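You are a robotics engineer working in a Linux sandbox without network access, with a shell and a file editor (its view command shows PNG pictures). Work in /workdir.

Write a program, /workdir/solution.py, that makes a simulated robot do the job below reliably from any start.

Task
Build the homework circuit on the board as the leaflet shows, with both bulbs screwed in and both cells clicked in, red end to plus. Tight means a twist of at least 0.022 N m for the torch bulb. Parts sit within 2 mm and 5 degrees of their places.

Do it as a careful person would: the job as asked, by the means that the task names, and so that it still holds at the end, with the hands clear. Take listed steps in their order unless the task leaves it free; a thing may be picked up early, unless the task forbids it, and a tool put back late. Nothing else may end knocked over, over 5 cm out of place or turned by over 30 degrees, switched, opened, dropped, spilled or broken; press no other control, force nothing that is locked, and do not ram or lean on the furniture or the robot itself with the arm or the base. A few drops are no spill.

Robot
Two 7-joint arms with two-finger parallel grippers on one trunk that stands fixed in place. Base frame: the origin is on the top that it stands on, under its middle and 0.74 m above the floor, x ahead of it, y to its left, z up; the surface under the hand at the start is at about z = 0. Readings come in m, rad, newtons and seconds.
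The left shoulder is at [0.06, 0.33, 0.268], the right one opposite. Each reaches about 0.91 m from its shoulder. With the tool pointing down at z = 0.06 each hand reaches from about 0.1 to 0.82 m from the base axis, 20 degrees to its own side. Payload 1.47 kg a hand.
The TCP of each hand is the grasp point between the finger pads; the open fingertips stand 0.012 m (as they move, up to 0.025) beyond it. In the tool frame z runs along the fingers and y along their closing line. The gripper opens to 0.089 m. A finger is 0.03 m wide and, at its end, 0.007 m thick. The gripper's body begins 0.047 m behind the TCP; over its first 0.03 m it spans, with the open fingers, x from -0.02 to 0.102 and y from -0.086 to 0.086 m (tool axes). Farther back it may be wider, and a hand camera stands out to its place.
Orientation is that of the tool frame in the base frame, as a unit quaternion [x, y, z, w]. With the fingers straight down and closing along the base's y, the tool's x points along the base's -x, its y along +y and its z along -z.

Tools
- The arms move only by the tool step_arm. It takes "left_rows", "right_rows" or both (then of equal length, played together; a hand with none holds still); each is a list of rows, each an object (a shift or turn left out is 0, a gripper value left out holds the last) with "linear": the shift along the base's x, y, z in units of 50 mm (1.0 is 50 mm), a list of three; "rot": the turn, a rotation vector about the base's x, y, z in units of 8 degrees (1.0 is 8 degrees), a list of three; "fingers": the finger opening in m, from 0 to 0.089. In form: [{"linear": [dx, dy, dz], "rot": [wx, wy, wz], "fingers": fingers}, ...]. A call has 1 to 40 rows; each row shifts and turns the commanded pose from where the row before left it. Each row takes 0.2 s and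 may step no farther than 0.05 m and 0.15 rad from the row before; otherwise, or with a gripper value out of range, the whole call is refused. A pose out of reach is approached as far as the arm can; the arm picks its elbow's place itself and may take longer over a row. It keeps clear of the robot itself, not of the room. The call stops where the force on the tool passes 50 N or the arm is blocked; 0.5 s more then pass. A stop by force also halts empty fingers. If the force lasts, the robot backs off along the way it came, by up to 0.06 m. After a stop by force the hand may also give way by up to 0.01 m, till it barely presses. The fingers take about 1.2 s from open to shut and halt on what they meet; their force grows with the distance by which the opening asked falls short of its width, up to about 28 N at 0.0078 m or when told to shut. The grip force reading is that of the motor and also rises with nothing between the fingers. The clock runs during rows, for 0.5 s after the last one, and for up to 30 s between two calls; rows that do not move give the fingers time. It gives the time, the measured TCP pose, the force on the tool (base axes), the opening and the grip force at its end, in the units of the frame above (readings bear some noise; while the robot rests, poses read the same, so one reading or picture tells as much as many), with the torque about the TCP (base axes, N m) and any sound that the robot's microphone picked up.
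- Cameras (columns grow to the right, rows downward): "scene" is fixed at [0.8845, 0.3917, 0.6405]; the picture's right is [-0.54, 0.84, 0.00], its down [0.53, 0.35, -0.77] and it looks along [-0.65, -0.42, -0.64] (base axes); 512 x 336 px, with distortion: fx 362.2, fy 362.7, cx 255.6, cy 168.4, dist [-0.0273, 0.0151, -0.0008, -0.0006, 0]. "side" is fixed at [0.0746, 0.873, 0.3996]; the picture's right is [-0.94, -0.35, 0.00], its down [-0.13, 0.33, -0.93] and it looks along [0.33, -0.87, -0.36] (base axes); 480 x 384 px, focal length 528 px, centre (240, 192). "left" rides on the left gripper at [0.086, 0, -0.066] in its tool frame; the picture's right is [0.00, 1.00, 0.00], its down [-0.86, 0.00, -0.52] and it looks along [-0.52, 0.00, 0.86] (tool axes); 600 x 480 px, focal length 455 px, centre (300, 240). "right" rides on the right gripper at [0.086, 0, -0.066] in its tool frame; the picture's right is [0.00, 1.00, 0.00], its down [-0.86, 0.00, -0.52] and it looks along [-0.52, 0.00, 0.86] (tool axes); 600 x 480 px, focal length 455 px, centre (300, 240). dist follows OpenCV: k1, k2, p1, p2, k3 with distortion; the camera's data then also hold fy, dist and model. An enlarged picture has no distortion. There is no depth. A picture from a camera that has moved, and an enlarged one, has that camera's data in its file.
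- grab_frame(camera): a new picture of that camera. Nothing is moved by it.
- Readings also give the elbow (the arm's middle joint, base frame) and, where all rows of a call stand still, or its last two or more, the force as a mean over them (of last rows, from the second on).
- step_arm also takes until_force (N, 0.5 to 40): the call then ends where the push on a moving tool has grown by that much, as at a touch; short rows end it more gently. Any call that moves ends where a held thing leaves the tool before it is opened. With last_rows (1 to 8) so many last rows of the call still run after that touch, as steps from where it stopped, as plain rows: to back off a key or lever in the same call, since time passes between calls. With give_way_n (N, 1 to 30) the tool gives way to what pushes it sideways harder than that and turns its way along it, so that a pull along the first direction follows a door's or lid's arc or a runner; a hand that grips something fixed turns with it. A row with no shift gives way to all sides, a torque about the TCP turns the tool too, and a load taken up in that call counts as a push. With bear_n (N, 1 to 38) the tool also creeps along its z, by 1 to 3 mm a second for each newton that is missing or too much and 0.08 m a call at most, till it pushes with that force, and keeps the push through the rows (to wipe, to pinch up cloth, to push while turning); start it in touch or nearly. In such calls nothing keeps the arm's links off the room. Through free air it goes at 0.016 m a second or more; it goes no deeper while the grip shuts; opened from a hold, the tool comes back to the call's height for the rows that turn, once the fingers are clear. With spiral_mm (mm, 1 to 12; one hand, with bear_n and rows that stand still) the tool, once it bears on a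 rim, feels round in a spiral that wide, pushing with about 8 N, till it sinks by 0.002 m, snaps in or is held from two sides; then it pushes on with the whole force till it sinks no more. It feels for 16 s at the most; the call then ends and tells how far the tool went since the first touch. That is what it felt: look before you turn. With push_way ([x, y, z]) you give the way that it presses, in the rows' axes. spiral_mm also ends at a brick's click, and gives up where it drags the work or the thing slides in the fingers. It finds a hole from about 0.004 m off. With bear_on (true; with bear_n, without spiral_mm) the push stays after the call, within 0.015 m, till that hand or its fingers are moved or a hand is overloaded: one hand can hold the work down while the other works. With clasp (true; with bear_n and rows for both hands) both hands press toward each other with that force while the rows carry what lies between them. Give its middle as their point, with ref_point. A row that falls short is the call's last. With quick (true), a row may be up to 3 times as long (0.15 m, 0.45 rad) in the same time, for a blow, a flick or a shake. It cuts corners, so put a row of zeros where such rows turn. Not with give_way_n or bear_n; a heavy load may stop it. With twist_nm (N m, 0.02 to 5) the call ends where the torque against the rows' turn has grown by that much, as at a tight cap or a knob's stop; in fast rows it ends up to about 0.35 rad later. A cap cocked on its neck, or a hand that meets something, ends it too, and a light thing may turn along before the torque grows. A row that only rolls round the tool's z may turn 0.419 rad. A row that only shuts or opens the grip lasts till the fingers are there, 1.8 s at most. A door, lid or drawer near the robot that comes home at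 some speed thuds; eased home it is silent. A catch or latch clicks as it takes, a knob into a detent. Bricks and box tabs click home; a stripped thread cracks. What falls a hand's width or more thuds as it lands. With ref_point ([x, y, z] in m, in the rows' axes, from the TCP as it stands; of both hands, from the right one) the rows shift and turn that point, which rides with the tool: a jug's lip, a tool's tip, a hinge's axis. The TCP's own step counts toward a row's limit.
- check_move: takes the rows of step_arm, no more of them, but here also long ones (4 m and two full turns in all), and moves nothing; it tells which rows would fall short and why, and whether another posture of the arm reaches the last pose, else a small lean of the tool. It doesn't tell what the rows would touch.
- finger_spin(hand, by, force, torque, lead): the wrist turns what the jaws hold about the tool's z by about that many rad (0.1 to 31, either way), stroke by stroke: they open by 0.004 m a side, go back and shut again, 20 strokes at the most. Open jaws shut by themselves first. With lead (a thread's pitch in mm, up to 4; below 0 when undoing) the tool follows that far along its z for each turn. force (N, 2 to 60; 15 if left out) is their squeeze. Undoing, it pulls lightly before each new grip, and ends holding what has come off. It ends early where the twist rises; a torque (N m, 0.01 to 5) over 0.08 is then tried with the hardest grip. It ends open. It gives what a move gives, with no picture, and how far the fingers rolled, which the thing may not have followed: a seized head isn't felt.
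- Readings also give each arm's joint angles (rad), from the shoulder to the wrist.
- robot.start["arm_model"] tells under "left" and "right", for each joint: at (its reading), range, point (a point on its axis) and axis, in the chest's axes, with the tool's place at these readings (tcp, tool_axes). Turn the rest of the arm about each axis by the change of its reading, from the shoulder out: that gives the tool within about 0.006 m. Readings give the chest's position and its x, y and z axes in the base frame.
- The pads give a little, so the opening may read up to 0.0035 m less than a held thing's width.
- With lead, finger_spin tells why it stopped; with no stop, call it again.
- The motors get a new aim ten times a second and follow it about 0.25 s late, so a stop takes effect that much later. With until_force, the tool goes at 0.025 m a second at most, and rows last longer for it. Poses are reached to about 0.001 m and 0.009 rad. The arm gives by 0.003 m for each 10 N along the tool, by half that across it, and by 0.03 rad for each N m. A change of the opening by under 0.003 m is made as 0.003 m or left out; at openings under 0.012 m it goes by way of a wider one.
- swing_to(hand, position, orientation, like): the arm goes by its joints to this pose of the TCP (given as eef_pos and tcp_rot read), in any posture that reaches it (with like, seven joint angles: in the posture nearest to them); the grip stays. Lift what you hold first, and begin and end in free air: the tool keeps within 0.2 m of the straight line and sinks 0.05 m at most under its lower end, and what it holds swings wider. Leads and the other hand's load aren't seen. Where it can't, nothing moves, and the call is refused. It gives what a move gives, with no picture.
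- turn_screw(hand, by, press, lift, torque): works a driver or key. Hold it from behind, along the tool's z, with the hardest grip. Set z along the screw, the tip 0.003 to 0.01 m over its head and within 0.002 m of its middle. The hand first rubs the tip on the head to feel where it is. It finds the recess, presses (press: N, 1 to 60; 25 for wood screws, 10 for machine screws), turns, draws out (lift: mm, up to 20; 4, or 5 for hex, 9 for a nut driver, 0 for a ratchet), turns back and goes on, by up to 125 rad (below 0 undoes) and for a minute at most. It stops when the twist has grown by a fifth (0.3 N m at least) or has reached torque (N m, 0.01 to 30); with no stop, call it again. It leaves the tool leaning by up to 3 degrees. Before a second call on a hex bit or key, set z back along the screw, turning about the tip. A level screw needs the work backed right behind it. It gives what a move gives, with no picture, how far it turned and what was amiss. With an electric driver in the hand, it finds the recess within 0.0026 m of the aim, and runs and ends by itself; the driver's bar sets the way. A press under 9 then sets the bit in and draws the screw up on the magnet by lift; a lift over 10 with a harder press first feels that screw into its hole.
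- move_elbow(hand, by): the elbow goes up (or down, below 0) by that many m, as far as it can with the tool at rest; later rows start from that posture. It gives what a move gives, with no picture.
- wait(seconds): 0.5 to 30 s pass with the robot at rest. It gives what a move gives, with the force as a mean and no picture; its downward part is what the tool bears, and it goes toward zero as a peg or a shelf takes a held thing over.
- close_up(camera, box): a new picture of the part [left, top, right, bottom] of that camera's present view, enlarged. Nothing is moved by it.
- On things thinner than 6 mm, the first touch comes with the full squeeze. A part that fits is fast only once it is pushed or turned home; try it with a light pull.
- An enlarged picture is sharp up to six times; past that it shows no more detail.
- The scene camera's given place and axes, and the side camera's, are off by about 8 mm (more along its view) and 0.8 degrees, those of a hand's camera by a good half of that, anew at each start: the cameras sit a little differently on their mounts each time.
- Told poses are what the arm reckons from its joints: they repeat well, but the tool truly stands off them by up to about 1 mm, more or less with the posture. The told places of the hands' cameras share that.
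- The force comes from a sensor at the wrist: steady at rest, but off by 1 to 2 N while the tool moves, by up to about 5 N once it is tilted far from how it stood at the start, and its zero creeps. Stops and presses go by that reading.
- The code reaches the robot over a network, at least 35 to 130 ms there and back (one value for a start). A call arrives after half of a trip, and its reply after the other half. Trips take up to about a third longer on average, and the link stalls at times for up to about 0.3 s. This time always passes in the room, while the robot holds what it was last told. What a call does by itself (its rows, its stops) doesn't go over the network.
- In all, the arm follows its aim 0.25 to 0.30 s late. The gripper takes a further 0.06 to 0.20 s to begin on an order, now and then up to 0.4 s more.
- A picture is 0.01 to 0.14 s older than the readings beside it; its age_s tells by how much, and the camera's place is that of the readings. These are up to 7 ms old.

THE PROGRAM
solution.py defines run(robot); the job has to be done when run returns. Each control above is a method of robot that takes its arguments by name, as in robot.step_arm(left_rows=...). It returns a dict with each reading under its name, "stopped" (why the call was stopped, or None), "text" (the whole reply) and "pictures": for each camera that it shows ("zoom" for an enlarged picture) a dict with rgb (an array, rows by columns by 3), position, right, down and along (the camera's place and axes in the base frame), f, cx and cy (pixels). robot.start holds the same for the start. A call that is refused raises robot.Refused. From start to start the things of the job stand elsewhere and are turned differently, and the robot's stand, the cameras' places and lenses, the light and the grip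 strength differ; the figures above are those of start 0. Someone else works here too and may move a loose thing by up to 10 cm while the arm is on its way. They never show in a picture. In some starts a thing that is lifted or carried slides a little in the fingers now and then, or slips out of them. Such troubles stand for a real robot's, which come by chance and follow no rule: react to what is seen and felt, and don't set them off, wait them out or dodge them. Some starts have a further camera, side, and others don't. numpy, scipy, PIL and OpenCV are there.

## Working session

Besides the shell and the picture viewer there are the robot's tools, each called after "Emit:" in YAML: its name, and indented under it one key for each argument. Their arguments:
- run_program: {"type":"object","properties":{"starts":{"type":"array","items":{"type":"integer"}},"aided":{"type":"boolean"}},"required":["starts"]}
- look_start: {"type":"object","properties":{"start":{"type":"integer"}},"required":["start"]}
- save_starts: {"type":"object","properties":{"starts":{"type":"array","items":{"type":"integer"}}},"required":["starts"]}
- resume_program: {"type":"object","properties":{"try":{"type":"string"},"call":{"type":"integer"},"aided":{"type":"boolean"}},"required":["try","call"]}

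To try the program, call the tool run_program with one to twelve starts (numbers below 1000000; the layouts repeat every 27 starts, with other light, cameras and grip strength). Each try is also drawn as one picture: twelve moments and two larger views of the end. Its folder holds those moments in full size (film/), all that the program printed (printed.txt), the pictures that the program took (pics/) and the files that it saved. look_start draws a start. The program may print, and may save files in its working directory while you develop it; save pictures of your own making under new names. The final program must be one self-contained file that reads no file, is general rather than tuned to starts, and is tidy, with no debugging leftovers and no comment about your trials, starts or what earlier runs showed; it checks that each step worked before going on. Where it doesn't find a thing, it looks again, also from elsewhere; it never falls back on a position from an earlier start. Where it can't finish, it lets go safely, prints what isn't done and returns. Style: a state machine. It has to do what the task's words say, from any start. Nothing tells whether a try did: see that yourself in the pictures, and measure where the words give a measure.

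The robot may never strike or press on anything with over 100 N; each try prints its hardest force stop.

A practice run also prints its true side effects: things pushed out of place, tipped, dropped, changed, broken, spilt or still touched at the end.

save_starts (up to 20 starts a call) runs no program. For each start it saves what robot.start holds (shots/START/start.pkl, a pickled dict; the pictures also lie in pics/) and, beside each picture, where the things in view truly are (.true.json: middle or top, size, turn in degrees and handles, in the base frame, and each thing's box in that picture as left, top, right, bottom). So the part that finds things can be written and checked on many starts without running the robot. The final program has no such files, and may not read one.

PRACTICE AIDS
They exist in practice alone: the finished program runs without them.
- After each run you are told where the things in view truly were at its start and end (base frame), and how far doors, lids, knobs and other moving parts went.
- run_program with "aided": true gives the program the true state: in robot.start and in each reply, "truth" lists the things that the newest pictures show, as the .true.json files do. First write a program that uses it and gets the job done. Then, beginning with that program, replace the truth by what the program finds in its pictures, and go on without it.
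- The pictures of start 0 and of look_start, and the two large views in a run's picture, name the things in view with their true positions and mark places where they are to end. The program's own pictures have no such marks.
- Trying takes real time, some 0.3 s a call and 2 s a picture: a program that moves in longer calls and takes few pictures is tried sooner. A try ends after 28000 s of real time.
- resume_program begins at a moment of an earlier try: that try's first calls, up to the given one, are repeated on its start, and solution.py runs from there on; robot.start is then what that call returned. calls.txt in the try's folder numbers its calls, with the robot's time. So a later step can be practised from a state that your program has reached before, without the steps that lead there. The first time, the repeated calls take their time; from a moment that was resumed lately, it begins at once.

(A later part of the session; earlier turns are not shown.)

Emit:
run_program:
  starts: [1004,1005,1006,1007,1008,20011,31337,45678,56791,123456,654321,999999]
  aided: false

```text
start 1004: the program ran to its end; ended at 1259 s after 733 calls; force stops 0; side effects: none; picture: runs/039_start1004/film.png
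truly, at the start (base frame, m): blue link middle [0.429, 0.035, 0.008], turned -91.0 degrees; blue link middle [0.1, -0.085, 0.008], turned 84.0 degrees; blue link middle [0.407, 0.222, 0.008], turned -90.0 degrees; blue link middle [0.137, 0.096, 0.008], turned -179.0 degrees; blue link middle [0.167, 0.036, 0.008], turned -18.0 degrees; red switch block middle [0.262, -0.437, 0.014], turned 143.0 degrees; green resistor block middle [0.195, 0.145, 0.011], turned -102.0 degrees; yellow bulb holder middle [0.211, -0.317, 0.013], turned -12.0 degrees; yellow bulb holder middle [0.103, -0.199, 0.013], turned -58.0 degrees; torch bulb middle [0.197, -0.171, 0.007], turned -18.0 degrees; red-tipped cell middle [0.491, -0.4, 0.007], turned -169.0 degrees; torch bulb middle [0.412, -0.397, 0.007], turned -63.0 degrees; red-tipped cell middle [0.152, -0.131, 0.007], turned -50.0 degrees; circuit leaflet middle [0.597, -0.023, 0.133], turned -82.0 degrees; bulb and cell rack middle [0.395, -0.323, 0.007], turned -90.0 degrees; wooden push knob middle [0.365, 0.325, 0.017], turned -90.0 degrees
truly, at the end (base frame, m): blue link middle [0.35, -0.185, 0.02], turned 0.0 degrees; blue link middle [0.315, -0.15, 0.02], turned -90.0 degrees; blue link middle [0.315, -0.01, 0.02], turned 90.0 degrees; blue link middle [0.35, 0.025, 0.02], turned -180.0 degrees; blue link middle [0.28, -0.045, 0.02], turned 180.0 degrees; red switch block middle [0.385, -0.15, 0.026], turned -90.0 degrees; green resistor block middle [0.28, -0.115, 0.023], turned 180.0 degrees; yellow bulb holder middle [0.315, -0.08, 0.025], turned -89.0 degrees; yellow bulb holder middle [0.245, -0.08, 0.025], turned 89.0 degrees; torch bulb middle [0.315, -0.08, 0.043], turned -13.0 degrees; red-tipped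 cell middle [0.385, -0.01, 0.023], turned -90.0 degrees; torch bulb middle [0.245, -0.08, 0.043], turned 110.0 degrees; red-tipped cell middle [0.385, -0.08, 0.023], turned -90.0 degrees

start 1005: the program ran to its end; ended at 1477 s after 798 calls; force stops 0; side effects: none; picture: runs/039_start1005/film.png
truly, at the start (base frame, m): blue link middle [0.339, 0.318, 0.008], turned -167.0 degrees; blue link middle [0.551, 0.264, 0.008], turned 153.0 degrees; blue link middle [0.173, 0.258, 0.008], turned 80.0 degrees; blue link middle [0.444, 0.374, 0.008], turned 167.0 degrees; blue link middle [0.128, 0.142, 0.008], turned 134.0 degrees; red switch block middle [0.148, 0.053, 0.014], turned 162.0 degrees; green resistor block middle [0.416, 0.189, 0.011], turned 155.0 degrees; yellow bulb holder middle [0.254, -0.167, 0.013], turned -9.0 degrees; yellow bulb holder middle [0.08, -0.145, 0.013], turned 123.0 degrees; torch bulb middle [0.556, -0.303, 0.007], turned 88.0 degrees; red-tipped cell middle [0.171, -0.377, 0.007], turned 120.0 degrees; torch bulb middle [0.232, -0.25, 0.007], turned -110.0 degrees; red-tipped cell middle [0.159, -0.166, 0.007], turned 7.0 degrees; circuit leaflet middle [0.571, -0.035, 0.133], turned -91.0 degrees; wooden push knob middle [0.365, 0.425, 0.017], turned -90.0 degrees; bulb and cell rack middle [0.395, -0.223, 0.007], turned -90.0 degrees
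truly, at the end (base frame, m): blue link middle [0.35, 0.125, 0.02], turned 0.0 degrees; blue link middle [0.28, 0.055, 0.02], turned 0.0 degrees; blue link middle [0.35, -0.085, 0.02], turned 0.0 degrees; blue link middle [0.315, 0.089, 0.02], turned -89.0 degrees; blue link middle [0.315, -0.05, 0.02], turned -90.0 degrees; red switch block middle [0.385, -0.05, 0.026], turned 90.0 degrees; green resistor block middle [0.28, -0.015, 0.023], turned 180.0 degrees; yellow bulb holder middle [0.315, 0.02, 0.025], turned 89.0 degrees; yellow bulb holder middle [0.245, 0.02, 0.025], turned 90.0 degrees; torch bulb middle [0.245, 0.02, 0.043], turned 69.0 degrees; red-tipped cell middle [0.385, 0.09, 0.023], turned -90.0 degrees; torch bulb middle [0.315, 0.02, 0.043], turned 168.0 degrees; red-tipped cell middle [0.385, 0.02, 0.023], turned -90.0 degrees; steel barrel middle [0.245, 0.515, 0.045], turned -90.0 degrees
carry: there is no clear way for the arm
carry: there is no clear way for the arm

start 1006: the program ran to its end; ended at 1350 s after 796 calls; force stops 0; side effects: none; picture: runs/039_start1006/film.png
truly, at the start (base frame, m): blue link middle [0.352, 0.201, 0.008], turned 4.0 degrees; blue link middle [0.307, 0.301, 0.008], turned 142.0 degrees; blue link middle [0.118, 0.218, 0.008], turned -110.0 degrees; blue link middle [0.445, 0.346, 0.008], turned -95.0 degrees; blue link middle [0.169, 0.325, 0.008], turned -102.0 degrees; red switch block middle [0.156, 0.015, 0.014], turned -66.0 degrees; green resistor block middle [0.364, 0.272, 0.011], turned -87.0 degrees; yellow bulb holder middle [0.305, -0.303, 0.013], turned -91.0 degrees; yellow bulb holder middle [0.168, 0.111, 0.013], turned 123.0 degrees; torch bulb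 middle [0.576, -0.263, 0.007], turned 36.0 degrees; red-tipped cell middle [0.127, -0.189, 0.007], turned 81.0 degrees; torch bulb middle [0.492, -0.278, 0.007], turned -123.0 degrees; red-tipped cell middle [0.288, -0.202, 0.007], turned -122.0 degrees; circuit leaflet middle [0.588, 0.106, 0.133], turned -95.0 degrees; wooden push knob middle [0.365, 0.425, 0.017], turned -90.0 degrees; rubber buffer middle [0.3, 0.425, 0.007], turned -90.0 degrees
truly, at the end (base frame, m): blue link middle [0.315, 0.09, 0.02], turned -90.0 degrees; blue link middle [0.35, 0.124, 0.02], turned 180.0 degrees; blue link middle [0.315, -0.051, 0.02], turned -90.0 degrees; blue link middle [0.28, 0.055, 0.02], turned 180.0 degrees; blue link middle [0.35, -0.085, 0.02], turned 0.0 degrees; red switch block middle [0.385, -0.05, 0.026], turned -90.0 degrees; green resistor block middle [0.28, -0.015, 0.023], turned 180.0 degrees; yellow bulb holder middle [0.245, 0.02, 0.025], turned -89.0 degrees; yellow bulb holder middle [0.315, 0.019, 0.025], turned 91.0 degrees; torch bulb middle [0.245, 0.02, 0.043], turned 74.0 degrees; red-tipped cell middle [0.385, 0.09, 0.023], turned -90.0 degrees; torch bulb middle [0.315, 0.019, 0.043], turned 30.0 degrees; red-tipped cell middle [0.385, 0.02, 0.023], turned -90.0 degrees; steel barrel middle [0.245, 0.515, 0.045], turned -90.0 degrees; red crossbar middle [0.212, 0.87, 0.007], turned -90.0 degrees
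carry: the left arm did not get to where it was sent: stopped (left hand): the held thing left the tool; the commanded pose is now the measured one
the holder has slipped out of the fingers

start 1007: the program ran to its end; ended at 1374 s after 817 calls; force stops 0; side effects: none; picture: runs/039_start1007/film.png
truly, at the start (base frame, m): blue link middle [0.163, 0.008, 0.008], turned 42.0 degrees; blue link middle [0.391, 0.273, 0.008], turned 28.0 degrees; blue link middle [0.197, 0.336, 0.008], turned -145.0 degrees; blue link middle [0.219, 0.275, 0.008], turned -179.0 degrees; blue link middle [0.141, 0.151, 0.008], turned 23.0 degrees; red switch block middle [0.116, 0.068, 0.014], turned 3.0 degrees; green resistor block middle [0.458, 0.292, 0.011], turned 60.0 degrees; yellow bulb holder middle [0.125, -0.133, 0.013], turned -99.0 degrees; yellow bulb holder middle [0.222, -0.269, 0.013], turned 141.0 degrees; torch bulb middle [0.228, -0.188, 0.007], turned 164.0 degrees; red-tipped cell middle [0.18, -0.077, 0.007], turned 147.0 degrees; torch bulb middle [0.486, -0.093, 0.007], turned -103.0 degrees; red-tipped cell middle [0.442, -0.033, 0.007], turned -117.0 degrees; circuit leaflet middle [0.616, 0.036, 0.133], turned -91.0 degrees; bulb and cell rack middle [0.395, -0.173, 0.007], turned -90.0 degrees; wooden push knob middle [0.365, 0.475, 0.017], turned -90.0 degrees
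truly, at the end (base frame, m): blue link middle [0.315, 0.14, 0.02], turned 90.0 degrees; blue link middle [0.35, 0.175, 0.02], turned 0.0 degrees; blue link middle [0.35, -0.035, 0.02], turned 180.0 degrees; blue link middle [0.315, 0.0, 0.02], turned 90.0 degrees; blue link middle [0.28, 0.105, 0.02], turned 0.0 degrees; red switch block middle [0.385, 0.0, 0.026], turned 90.0 degrees; green resistor block middle [0.28, 0.035, 0.023], turned 0.0 degrees; yellow bulb holder middle [0.245, 0.07, 0.025], turned -90.0 degrees; yellow bulb holder middle [0.315, 0.07, 0.025], turned -90.0 degrees; torch bulb middle [0.228, -0.188, 0.007], turned 164.0 degrees; red-tipped cell middle [0.385, 0.14, 0.023], turned -90.0 degrees; torch bulb middle [0.486, -0.093, 0.007], turned -103.0 degrees; red-tipped cell middle [0.385, 0.07, 0.023], turned -90.0 degrees; steel barrel middle [0.245, 0.565, 0.045], turned -90.0 degrees; white piston middle [0.34, 0.565, 0.066], turned -90.0 degrees
the fingers did not get hold of the resistor
there is no way yet to fill the bulb at (-0.070, 0.000) on the board
there is no way yet to fill the bulb at (-0.070, 0.000) on the board
there is no way yet to fill the bulb at (-0.070, 0.000) on the board
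there is no way yet to fill the bulb at (-0.070, 0.000) on the board
there is no way yet to fill the bulb at (-0.070, 0.000) on the board
there is no way yet to fill the bulb at (-0.070, 0.000) on the board
there is no way yet to fill the bulb at (-0.070, 0.000) on the board
there is no way yet to fill the bulb at (-0.070, 0.000) on the board
there is no way yet to fill the bulb at (-0.070, 0.000) on the board
there is no way yet to fill the bulb at (-0.070, 0.000) on the board
giving up after too many setbacks in a row
not done: the bulb at (0.000, 0.000) on the board
not done: the bulb at (-0.070, 0.000) on the board

start 1008: the program ran to its end; ended at 1304 s after 771 calls; force stops 0; side effects: none; picture: runs/039_start1008/film.png
truly, at the start (base frame, m): blue link middle [0.107, 0.063, 0.008], turned 44.0 degrees; blue link middle [0.369, 0.275, 0.008], turned -152.0 degrees; blue link middle [0.072, 0.178, 0.008], turned -127.0 degrees; blue link middle [0.381, 0.215, 0.008], turned 169.0 degrees; blue link middle [0.16, 0.238, 0.008], turned 66.0 degrees; red switch block middle [0.246, -0.14, 0.014], turned -65.0 degrees; green resistor block middle [0.296, 0.331, 0.011], turned 8.0 degrees; yellow bulb holder middle [0.106, -0.244, 0.013], turned -3.0 degrees; yellow bulb holder middle [0.082, -0.055, 0.013], turned -177.0 degrees; torch bulb middle [0.186, -0.126, 0.007], turned -87.0 degrees; red-tipped cell middle [0.064, -0.196, 0.007], turned -140.0 degrees; torch bulb middle [0.564, -0.19, 0.007], turned -79.0 degrees; red-tipped cell middle [0.361, -0.078, 0.007], turned 25.0 degrees; wooden push knob middle [0.315, 0.475, 0.017], turned -90.0 degrees; circuit leaflet middle [0.557, 0.115, 0.133], turned -87.0 degrees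; bulb and cell rack middle [0.363, -0.189, 0.007], turned -99.0 degrees
truly, at the end (base frame, m): blue link middle [0.23, 0.105, 0.02], turned 0.0 degrees; blue link middle [0.3, 0.175, 0.02], turned 0.0 degrees; blue link middle [0.265, 0.0, 0.02], turned 90.0 degrees; blue link middle [0.265, 0.14, 0.02], turned 90.0 degrees; blue link middle [0.3, -0.035, 0.02], turned 0.0 degrees; red switch block middle [0.335, 0.0, 0.026], turned 90.0 degrees; green resistor block middle [0.23, 0.035, 0.023], turned 0.0 degrees; yellow bulb holder middle [0.195, 0.07, 0.025], turned 91.0 degrees; yellow bulb holder middle [0.265, 0.07, 0.025], turned 90.0 degrees; torch bulb middle [0.265, 0.07, 0.043], turned 10.0 degrees; red-tipped cell middle [0.335, 0.07, 0.023], turned -90.0 degrees; torch bulb middle [0.195, 0.07, 0.043], turned -76.0 degrees; red-tipped cell middle [0.335, 0.14, 0.023], turned -90.0 degrees; steel barrel middle [0.195, 0.565, 0.045], turned -90.0 degrees; white piston middle [0.29, 0.565, 0.066], turned -90.0 degrees; red crossbar middle [0.162, 0.92, 0.007], turned -90.0 degrees
carry: the right arm did not get to where it was sent: stopped (right hand): the held thing left the tool; the commanded pose is now the measured one
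the link has slipped out of the fingers

start 20011: the program ran to its end; ended at 1147 s after 697 calls; force stops 0; side effects: none; picture: runs/039_start20011/film.png
truly, at the start (base frame, m): blue link middle [0.195, 0.096, 0.008], turned 9.0 degrees; blue link middle [0.389, 0.133, 0.008], turned 19.0 degrees; blue link middle [0.362, 0.257, 0.008], turned 63.0 degrees; blue link middle [0.283, 0.237, 0.008], turned -106.0 degrees; blue link middle [0.169, -0.027, 0.008], turned 69.0 degrees; red switch block middle [0.175, -0.236, 0.014], turned -160.0 degrees; green resistor block middle [0.306, 0.112, 0.011], turned -47.0 degrees; yellow bulb holder middle [0.439, -0.369, 0.013], turned 170.0 degrees; yellow bulb holder middle [0.153, -0.145, 0.013], turned 7.0 degrees; torch bulb middle [0.311, -0.259, 0.007], turned -120.0 degrees; red-tipped cell middle [0.574, -0.36, 0.007], turned 169.0 degrees; torch bulb middle [0.338, -0.35, 0.012], turned 79.0 degrees; red-tipped cell middle [0.239, -0.386, 0.007], turned 146.0 degrees; circuit leaflet middle [0.589, -0.074, 0.133], turned -81.0 degrees; bulb and cell rack middle [0.336, -0.347, 0.007], turned -83.0 degrees; white plug middle [0.559, -0.49, 0.005], turned 0.0 degrees
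truly, at the end (base frame, m): blue link middle [0.35, -0.185, 0.02], turned 180.0 degrees; blue link middle [0.28, -0.045, 0.02], turned 180.0 degrees; blue link middle [0.35, 0.025, 0.02], turned 180.0 degrees; blue link middle [0.315, -0.01, 0.02], turned -90.0 degrees; blue link middle [0.315, -0.15, 0.02], turned 90.0 degrees; red switch block middle [0.385, -0.15, 0.026], turned 90.0 degrees; green resistor block middle [0.28, -0.115, 0.023], turned 0.0 degrees; yellow bulb holder middle [0.245, -0.08, 0.025], turned 90.0 degrees; yellow bulb holder middle [0.315, -0.08, 0.025], turned -89.0 degrees; torch bulb middle [0.315, -0.08, 0.043], turned -33.0 degrees; red-tipped cell middle [0.385, -0.01, 0.023], turned -91.0 degrees; torch bulb middle [0.245, -0.08, 0.043], turned 116.0 degrees; red-tipped cell middle [0.385, -0.08, 0.023], turned -90.0 degrees
lay_down: the bulb did not get down to the table
the bulb has slipped out of the fingers

start 31337: the program ran to its end; ended at 1100 s after 660 calls; force stops 0; side effects: none; picture: runs/039_start31337/film.png
truly, at the start (base frame, m): blue link middle [0.363, 0.318, 0.008], turned -62.0 degrees; blue link middle [0.223, 0.223, 0.008], turned -112.0 degrees; blue link middle [0.444, 0.079, 0.008], turned -95.0 degrees; blue link middle [0.16, 0.141, 0.008], turned 10.0 degrees; blue link middle [0.346, 0.246, 0.008], turned -107.0 degrees; red switch block middle [0.298, -0.345, 0.014], turned -50.0 degrees; green resistor block middle [0.09, 0.236, 0.011], turned 145.0 degrees; yellow bulb holder middle [0.154, -0.143, 0.013], turned -65.0 degrees; yellow bulb holder middle [0.155, -0.238, 0.013], turned -118.0 degrees; torch bulb middle [0.453, -0.121, 0.007], turned 58.0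 degrees; red-tipped cell middle [0.187, -0.04, 0.007], turned 29.0 degrees; torch bulb middle [0.311, -0.17, 0.007], turned -37.0 degrees; red-tipped cell middle [0.269, -0.208, 0.007], turned 93.0 degrees; wooden push knob middle [0.365, 0.425, 0.017], turned -90.0 degrees; circuit leaflet middle [0.584, 0.071, 0.133], turned -88.0 degrees; rubber buffer middle [0.3, 0.425, 0.007], turned -90.0 degrees
truly, at the end (base frame, m): blue link middle [0.28, 0.055, 0.02], turned 0.0 degrees; blue link middle [0.35, -0.085, 0.02], turned 0.0 degrees; blue link middle [0.315, 0.09, 0.02], turned 90.0 degrees; blue link middle [0.315, -0.05, 0.02], turned 90.0 degrees; blue link middle [0.35, 0.125, 0.02], turned 0.0 degrees; red switch block middle [0.385, -0.05, 0.026], turned -90.0 degrees; green resistor block middle [0.28, -0.015, 0.023], turned 180.0 degrees; yellow bulb holder middle [0.315, 0.02, 0.025], turned 90.0 degrees; yellow bulb holder middle [0.245, 0.02, 0.025], turned 91.0 degrees; torch bulb middle [0.245, 0.02, 0.043], turned 90.0 degrees; red-tipped cell middle [0.385, 0.02, 0.023], turned -89.0 degrees; torch bulb middle [0.315, 0.02, 0.043], turned -7.0 degrees; red-tipped cell middle [0.385, 0.09, 0.023], turned -90.0 degrees; steel barrel middle [0.245, 0.515, 0.045], turned -90.0 degrees; red crossbar middle [0.212, 0.87, 0.007], turned -90.0 degrees
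the fingers did not get hold of the cell

start 45678: the program ran to its end; ended at 1158 s after 683 calls; force stops 0; side effects: none; picture: runs/039_start45678/film.png
truly, at the start (base frame, m): blue link middle [0.396, 0.606, 0.008], turned -44.0 degrees; blue link middle [0.145, 0.546, 0.008], turned 79.0 degrees; blue link middle [0.144, 0.677, 0.008], turned 172.0 degrees; blue link middle [0.201, 0.602, 0.008], turned 47.0 degrees; blue link middle [0.146, 0.428, 0.008], turned -150.0 degrees; red switch block middle [0.251, 0.148, 0.014], turned 89.0 degrees; green resistor block middle [0.262, 0.67, 0.011], turned -23.0 degrees; yellow bulb holder middle [0.218, 0.014, 0.013], turned 155.0 degrees; yellow bulb holder middle [0.311, 0.103, 0.013], turned 45.0 degrees; torch bulb middle [0.434, 0.365, 0.007], turned -76.0 degrees; red-tipped cell middle [0.376, 0.105, 0.007], turned 162.0 degrees; torch bulb middle [0.118, 0.162, 0.007], turned 103.0 degrees; red-tipped cell middle [0.174, 0.274, 0.007], turned -115.0 degrees; bulb and cell rack middle [0.395, 0.177, 0.007], turned -90.0 degrees; white plug middle [0.559, 0.01, 0.005], turned 0.0 degrees; green plug middle [0.627, 0.004, 0.005], turned 0.0 degrees
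truly, at the end (base frame, m): blue link middle [0.35, 0.525, 0.02], turned 0.0 degrees; blue link middle [0.315, 0.35, 0.02], turned -90.0 degrees; blue link middle [0.315, 0.49, 0.02], turned 90.0 degrees; blue link middle [0.281, 0.455, 0.02], turned 0.0 degrees; blue link middle [0.35, 0.314, 0.02], turned -180.0 degrees; red switch block middle [0.385, 0.35, 0.026], turned -90.0 degrees; green resistor block middle [0.28, 0.385, 0.023], turned 0.0 degrees; yellow bulb holder middle [0.315, 0.42, 0.025], turned 90.0 degrees; yellow bulb holder middle [0.245, 0.42, 0.025], turned -89.0 degrees; torch bulb middle [0.245, 0.42, 0.043], turned 111.0 degrees; red-tipped cell middle [0.386, 0.49, 0.023], turned -90.0 degrees; torch bulb middle [0.315, 0.42, 0.043], turned -88.0 degrees; red-tipped cell middle [0.385, 0.42, 0.023], turned -90.0 degrees; orange seal ring middle [0.228, 0.82, 0.004], turned -90.0 degrees; steel barrel middle [0.245, 0.915, 0.045], turned -90.0 degrees; rubber buffer middle [0.3, 0.825, 0.007], turned -90.0 degrees
the fingers did not get hold of the cell

start 56791: the program ran to its end; ended at 1212 s after 704 calls; force stops 0; side effects: none; picture: runs/039_start56791/film.png
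truly, at the start (base frame, m): blue link middle [0.411, 0.302, 0.008], turned -164.0 degrees; blue link middle [0.167, -0.048, 0.008], turned 60.0 degrees; blue link middle [0.206, 0.284, 0.008], turned 63.0 degrees; blue link middle [0.474, 0.235, 0.008], turned -116.0 degrees; blue link middle [0.484, 0.38, 0.008], turned 102.0 degrees; red switch block middle [0.229, -0.214, 0.014], turned 8.0 degrees; green resistor block middle [0.312, 0.267, 0.011], turned -124.0 degrees; yellow bulb holder middle [0.138, -0.119, 0.013], turned 41.0 degrees; yellow bulb holder middle [0.294, -0.27, 0.013], turned -59.0 degrees; torch bulb middle [0.424, 0.024, 0.007], turned -19.0 degrees; red-tipped cell middle [0.308, -0.115, 0.007], turned -64.0 degrees; torch bulb middle [0.395, -0.263, 0.007], turned 106.0 degrees; red-tipped cell middle [0.196, 0.089, 0.007], turned -90.0 degrees; circuit leaflet middle [0.598, -0.027, 0.133], turned -91.0 degrees; wooden push knob middle [0.365, 0.475, 0.017], turned -90.0 degrees; white piston middle [0.34, 0.565, 0.066], turned -90.0 degrees
truly, at the end (base frame, m): blue link middle [0.315, 0.14, 0.02], turned 90.0 degrees; blue link middle [0.315, 0.0, 0.02], turned -90.0 degrees; blue link middle [0.35, -0.035, 0.02], turned 0.0 degrees; blue link middle [0.35, 0.175, 0.02], turned -180.0 degrees; blue link middle [0.28, 0.105, 0.02], turned 0.0 degrees; red switch block middle [0.385, -0.001, 0.026], turned -90.0 degrees; green resistor block middle [0.28, 0.035, 0.023], turned 180.0 degrees; yellow bulb holder middle [0.245, 0.07, 0.025], turned -90.0 degrees; yellow bulb holder middle [0.315, 0.069, 0.025], turned -90.0 degrees; torch bulb middle [0.424, 0.024, 0.007], turned -19.0 degrees; red-tipped cell middle [0.385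, 0.07, 0.023], turned -90.0 degrees; torch bulb middle [0.395, -0.263, 0.007], turned 106.0 degrees; red-tipped cell middle [0.196, 0.089, 0.007], turned -90.0 degrees; steel barrel middle [0.245, 0.565, 0.045], turned -90.0 degrees; white piston middle [0.34, 0.565, 0.066], turned -90.0 degrees
there is no way yet to fill the bulb at (-0.070, 0.000) on the board
there is no way yet to fill the bulb at (-0.070, 0.000) on the board
there is no way yet to fill the bulb at (-0.070, 0.000) on the board
there is no way yet to fill the bulb at (-0.070, 0.000) on the board
there is no way yet to fill the bulb at (-0.070, 0.000) on the board
there is no way yet to fill the bulb at (-0.070, 0.000) on the board
there is no way yet to fill the bulb at (-0.070, 0.000) on the board
there is no way yet to fill the bulb at (-0.070, 0.000) on the board
there is no way yet to fill the bulb at (-0.070, 0.000) on the board
there is no way yet to fill the bulb at (-0.070, 0.000) on the board
giving up after too many setbacks in a row
not done: the cell at (0.070, 0.070) on the board
not done: the bulb at (0.000, 0.000) on the board
not done: the bulb at (-0.070, 0.000) on the board

start 123456: the program ran to its end; ended at 1420 s after 822 calls; force stops 0; side effects: none; picture: runs/039_start123456/film.png
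truly, at the start (base frame, m): blue link middle [0.077, -0.056, 0.008], turned -57.0 degrees; blue link middle [0.018, 0.191, 0.008], turned -2.0 degrees; blue link middle [0.296, 0.279, 0.008], turned 144.0 degrees; blue link middle [0.111, 0.18, 0.008], turned 109.0 degrees; blue link middle [0.417, 0.119, 0.008], turned -25.0 degrees; red switch block middle [0.494, -0.29, 0.014], turned -115.0 degrees; green resistor block middle [0.368, 0.331, 0.011], turned -177.0 degrees; yellow bulb holder middle [0.169, -0.37, 0.013], turned -168.0 degrees; yellow bulb holder middle [0.415, -0.112, 0.013], turned -17.0 degrees; torch bulb middle [0.433, -0.214, 0.007], turned -167.0 degrees; red-tipped cell middle [0.214, -0.266, 0.007], turned -152.0 degrees; torch bulb middle [0.099, -0.207, 0.007], turned -88.0 degrees; red-tipped cell middle [0.098, -0.117, 0.007], turned 33.0 degrees; circuit leaflet middle [0.566, -0.01, 0.133], turned -89.0 degrees; wooden push knob middle [0.315, 0.425, 0.017], turned -90.0 degrees; bulb and cell rack middle [0.345, -0.223, 0.007], turned -90.0 degrees
truly, at the end (base frame, m): blue link middle [0.265, -0.05, 0.02], turned -90.0 degrees; blue link middle [0.3, -0.085, 0.02], turned 0.0 degrees; blue link middle [0.3, 0.125, 0.02], turned 0.0 degrees; blue link middle [0.23, 0.055, 0.02], turned 180.0 degrees; blue link middle [0.265, 0.09, 0.02], turned -90.0 degrees; red switch block middle [0.335, -0.05, 0.026], turned -90.0 degrees; green resistor block middle [0.23, -0.015, 0.023], turned -180.0 degrees; yellow bulb holder middle [0.195, 0.02, 0.025], turned -89.0 degrees; yellow bulb holder middle [0.265, 0.02, 0.025], turned 90.0 degrees; torch bulb middle [0.265, 0.02, 0.043], turned 10.0 degrees; red-tipped cell middle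 [0.335, 0.09, 0.023], turned -90.0 degrees; torch bulb middle [0.195, 0.02, 0.043], turned -65.0 degrees; red-tipped cell middle [0.335, 0.02, 0.023], turned -90.0 degrees; steel barrel middle [0.195, 0.515, 0.045], turned -90.0 degrees; white piston middle [0.29, 0.515, 0.066], turned -90.0 degrees
carry: the left arm did not get to where it was sent: stopped (left hand): the held thing left the tool; the commanded pose is now the measured one
the resistor has slipped out of the fingers

start 654321: the program ran to its end; ended at 1268 s after 721 calls; force stops 0; side effects: none; picture: runs/039_start654321/film.png
truly, at the start (base frame, m): blue link middle [0.558, 0.244, 0.008], turned 107.0 degrees; blue link middle [0.403, 0.165, 0.008], turned 102.0 degrees; blue link middle [0.148, -0.04, 0.008], turned 106.0 degrees; blue link middle [0.21, 0.173, 0.008], turned 61.0 degrees; blue link middle [0.16, -0.12, 0.008], turned 179.0 degrees; red switch block middle [0.129, -0.188, 0.014], turned 71.0 degrees; green resistor block middle [0.204, 0.097, 0.011], turned 151.0 degrees; yellow bulb holder middle [0.51, -0.35, 0.013], turned 21.0 degrees; yellow bulb holder middle [0.289, -0.457, 0.013], turned -129.0 degrees; torch bulb middle [0.434, -0.216, 0.007], turned -164.0 degrees; red-tipped cell middle [0.221, -0.389, 0.007], turned 48.0 degrees; torch bulb middle [0.195, -0.215, 0.007], turned 110.0 degrees; red-tipped cell middle [0.335, -0.298, 0.009], turned 162.0 degrees; circuit leaflet middle [0.571, -0.057, 0.133], turned -91.0 degrees; bulb and cell rack middle [0.397, -0.321, 0.007], turned -86.0 degrees; wooden push knob middle [0.365, 0.325, 0.017], turned -90.0 degrees
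truly, at the end (base frame, m): blue link middle [0.35, -0.185, 0.02], turned 180.0 degrees; blue link middle [0.315, -0.15, 0.02], turned 90.0 degrees; blue link middle [0.315, -0.01, 0.02], turned 90.0 degrees; blue link middle [0.28, -0.045, 0.02], turned -180.0 degrees; blue link middle [0.35, 0.025, 0.02], turned -180.0 degrees; red switch block middle [0.385, -0.15, 0.026], turned -90.0 degrees; green resistor block middle [0.28, -0.115, 0.023], turned -180.0 degrees; yellow bulb holder middle [0.315, -0.08, 0.025], turned -90.0 degrees; yellow bulb holder middle [0.245, -0.08, 0.025], turned -90.0 degrees; torch bulb middle [0.245, -0.08, 0.043], turned 85.0 degrees; red-tipped cell middle [0.385, -0.01, 0.023], turned -90.0 degrees; torch bulb middle [0.315, -0.08, 0.043], turned 167.0 degrees; red-tipped cell middle [0.385, -0.08, 0.023], turned -90.0 degrees; red crossbar middle [0.212, 0.77, 0.007], turned -90.0 degrees; pillar block middle [0.325, 0.722, 0.013], turned 0.0 degrees; white filling horn middle [0.311, 0.807, 0.013], turned -90.0 degrees
grasp: the holder did not come up with the hand: stopped in row 6 (right hand): the held thing left the tool; the commanded pose is now the measured one
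the holder has slipped out of the fingers
the holder is not where it was

start 999999: the program ran to its end; ended at 1504 s after 920 calls; force stops 0; side effects: none; picture: runs/039_start999999/film.png
truly, at the start (base frame, m): blue link middle [0.18, 0.007, 0.008], turned -61.0 degrees; blue link middle [0.042, 0.211, 0.008], turned 93.0 degrees; blue link middle [0.201, 0.198, 0.008], turned 33.0 degrees; blue link middle [0.301, 0.331, 0.008], turned -48.0 degrees; blue link middle [0.118, 0.219, 0.008], turned -60.0 degrees; red switch block middle [0.221, -0.195, 0.014], turned 41.0 degrees; green resistor block middle [0.441, 0.348, 0.011], turned -178.0 degrees; yellow bulb holder middle [0.183, -0.261, 0.013], turned 175.0 degrees; yellow bulb holder middle [0.444, -0.121, 0.013], turned 27.0 degrees; torch bulb middle [0.475, -0.297, 0.007], turned -112.0 degrees; red-tipped cell middle [0.122, -0.102, 0.007], turned 180.0 degrees; torch bulb middle [0.477, -0.138, 0.008], turned -158.0 degrees; red-tipped cell middle [0.191, -0.071, 0.007], turned -132.0 degrees; circuit leaflet middle [0.603, 0.043, 0.133], turned -90.0 degrees; wooden push knob middle [0.365, 0.425, 0.017], turned -90.0 degrees; bulb and cell rack middle [0.388, -0.247, 0.007], turned -82.0 degrees
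truly, at the end (base frame, m): blue link middle [0.315, 0.09, 0.02], turned -90.0 degrees; blue link middle [0.35, -0.085, 0.02], turned 180.0 degrees; blue link middle [0.28, 0.055, 0.02], turned 0.0 degrees; blue link middle [0.35, 0.125, 0.02], turned -180.0 degrees; blue link middle [0.315, -0.05, 0.02], turned -90.0 degrees; red switch block middle [0.385, -0.05, 0.026], turned 90.0 degrees; green resistor block middle [0.28, -0.015, 0.023], turned 180.0 degrees; yellow bulb holder middle [0.245, 0.02, 0.025], turned -90.0 degrees; yellow bulb holder middle [0.315, 0.02, 0.025], turned -89.0 degrees; torch bulb middle [0.245, 0.02, 0.043], turned -67.0 degrees; red-tipped cell middle [0.385, 0.02, 0.023], turned -90.0 degrees; torch bulb middle [0.315, 0.02, 0.043], turned 177.0 degrees; red-tipped cell middle [0.385, 0.09, 0.023], turned -90.0 degrees; steel barrel middle [0.245, 0.515, 0.045], turned -90.0 degrees
grasp: the switch did not come up with the hand: stopped in row 5 (left hand): the held thing left the tool; the commanded pose is now the measured one
the switch has slipped out of the fingers
carry: the left arm did not get to where it was sent: stopped (left hand): the held thing left the tool; the commanded pose is now the measured one
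the resistor has slipped out of the fingers
the bulb is not where it was
```

```bash
cd /workdir; ls runs/039_start1007 runs/039_start1007/pics | head -30; ls runs/039_start1007/pics | wc -l; cat runs/039_start1007/pics/$(ls runs/039_start1007/pics | grep json | sed -n 30p); grep -c . runs/039_start1007/calls.txt
```

```text
runs/039_start1007:
calls.txt
film
film.png
pics
printed.txt
solution.py

runs/039_start1007/pics:
000_left.json
000_left.png
000_right.json
000_right.png
000_scene.json
000_scene.png
000_side.json
000_side.png
003_scene.json
003_scene.png
018_left.json
018_left.png
023_left.json
023_left.png
028_left.json
028_left.png
038_right.json
038_right.png
042_right.json
042_right.png
047_right.json
326
{"position": [0.4156, 0.0693, 0.1822], "right": [0.0025, -1.0, -0.0019], "down": [-0.8607, -0.0031, 0.509], "along": [-0.509, 0.0004, -0.8607], "f": 454.6, "cx": 300.0, "cy": 240.0, "age_s": 0.027}817
```

View /workdir/runs/039_start56791/film.png

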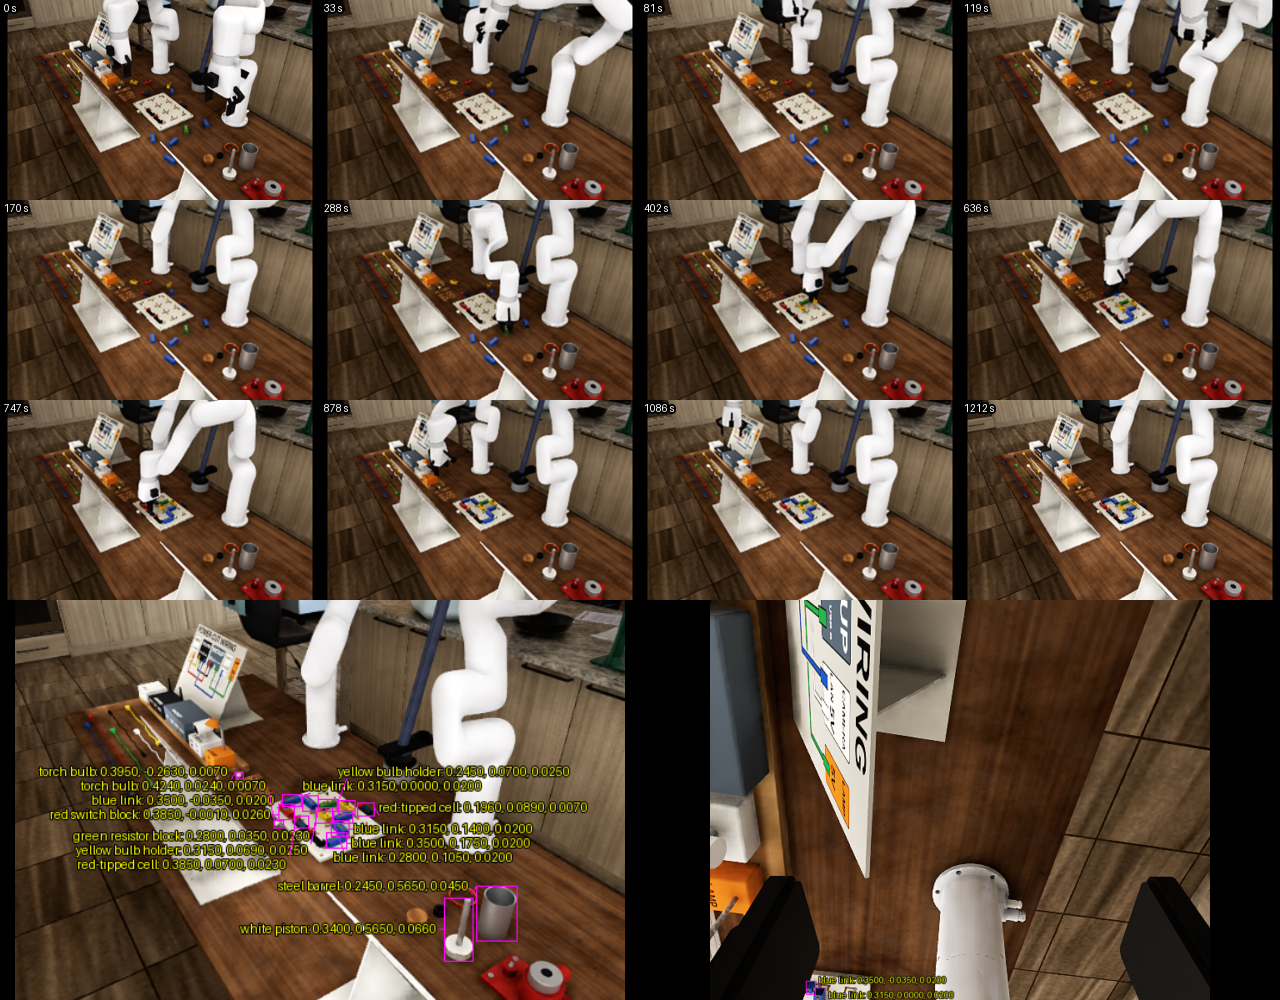

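```bash
cd /workdir; wc -l src/*.py; cat build.sh
```

```text
   101 src/a_frames.py
   187 src/b_things.py
   174 src/c_kinematics.py
   133 src/d_views.py
   165 src/e_fit.py
   250 src/f_find.py
   167 src/g_room.py
   256 src/h_arm.py
   328 src/i_plan.py
    82 src/i_shove.py
   166 src/j_scout.py
   379 src/k_job.py
  2388 total
#!/bin/sh
# build.sh [debug [RUN RECNUMBER CALL | - - -] [extra.py]]
cd /workdir; cat src/[a-y]_*.py > solution.py
if [ "$1" = debug ]; then cat tools/debug_tail.py >> solution.py
 if [ -n "$2" ] && [ "$2" != - ]; then echo "_RESUME=('$2',$3,$4)" >> solution.py; else echo "_RESUME=None" >> solution.py; fi
 [ -n "$5" ] && cat $5 >> solution.py
fi
python -c "import ast;ast.parse(open('solution.py').read())"; wc -l solution.py
```

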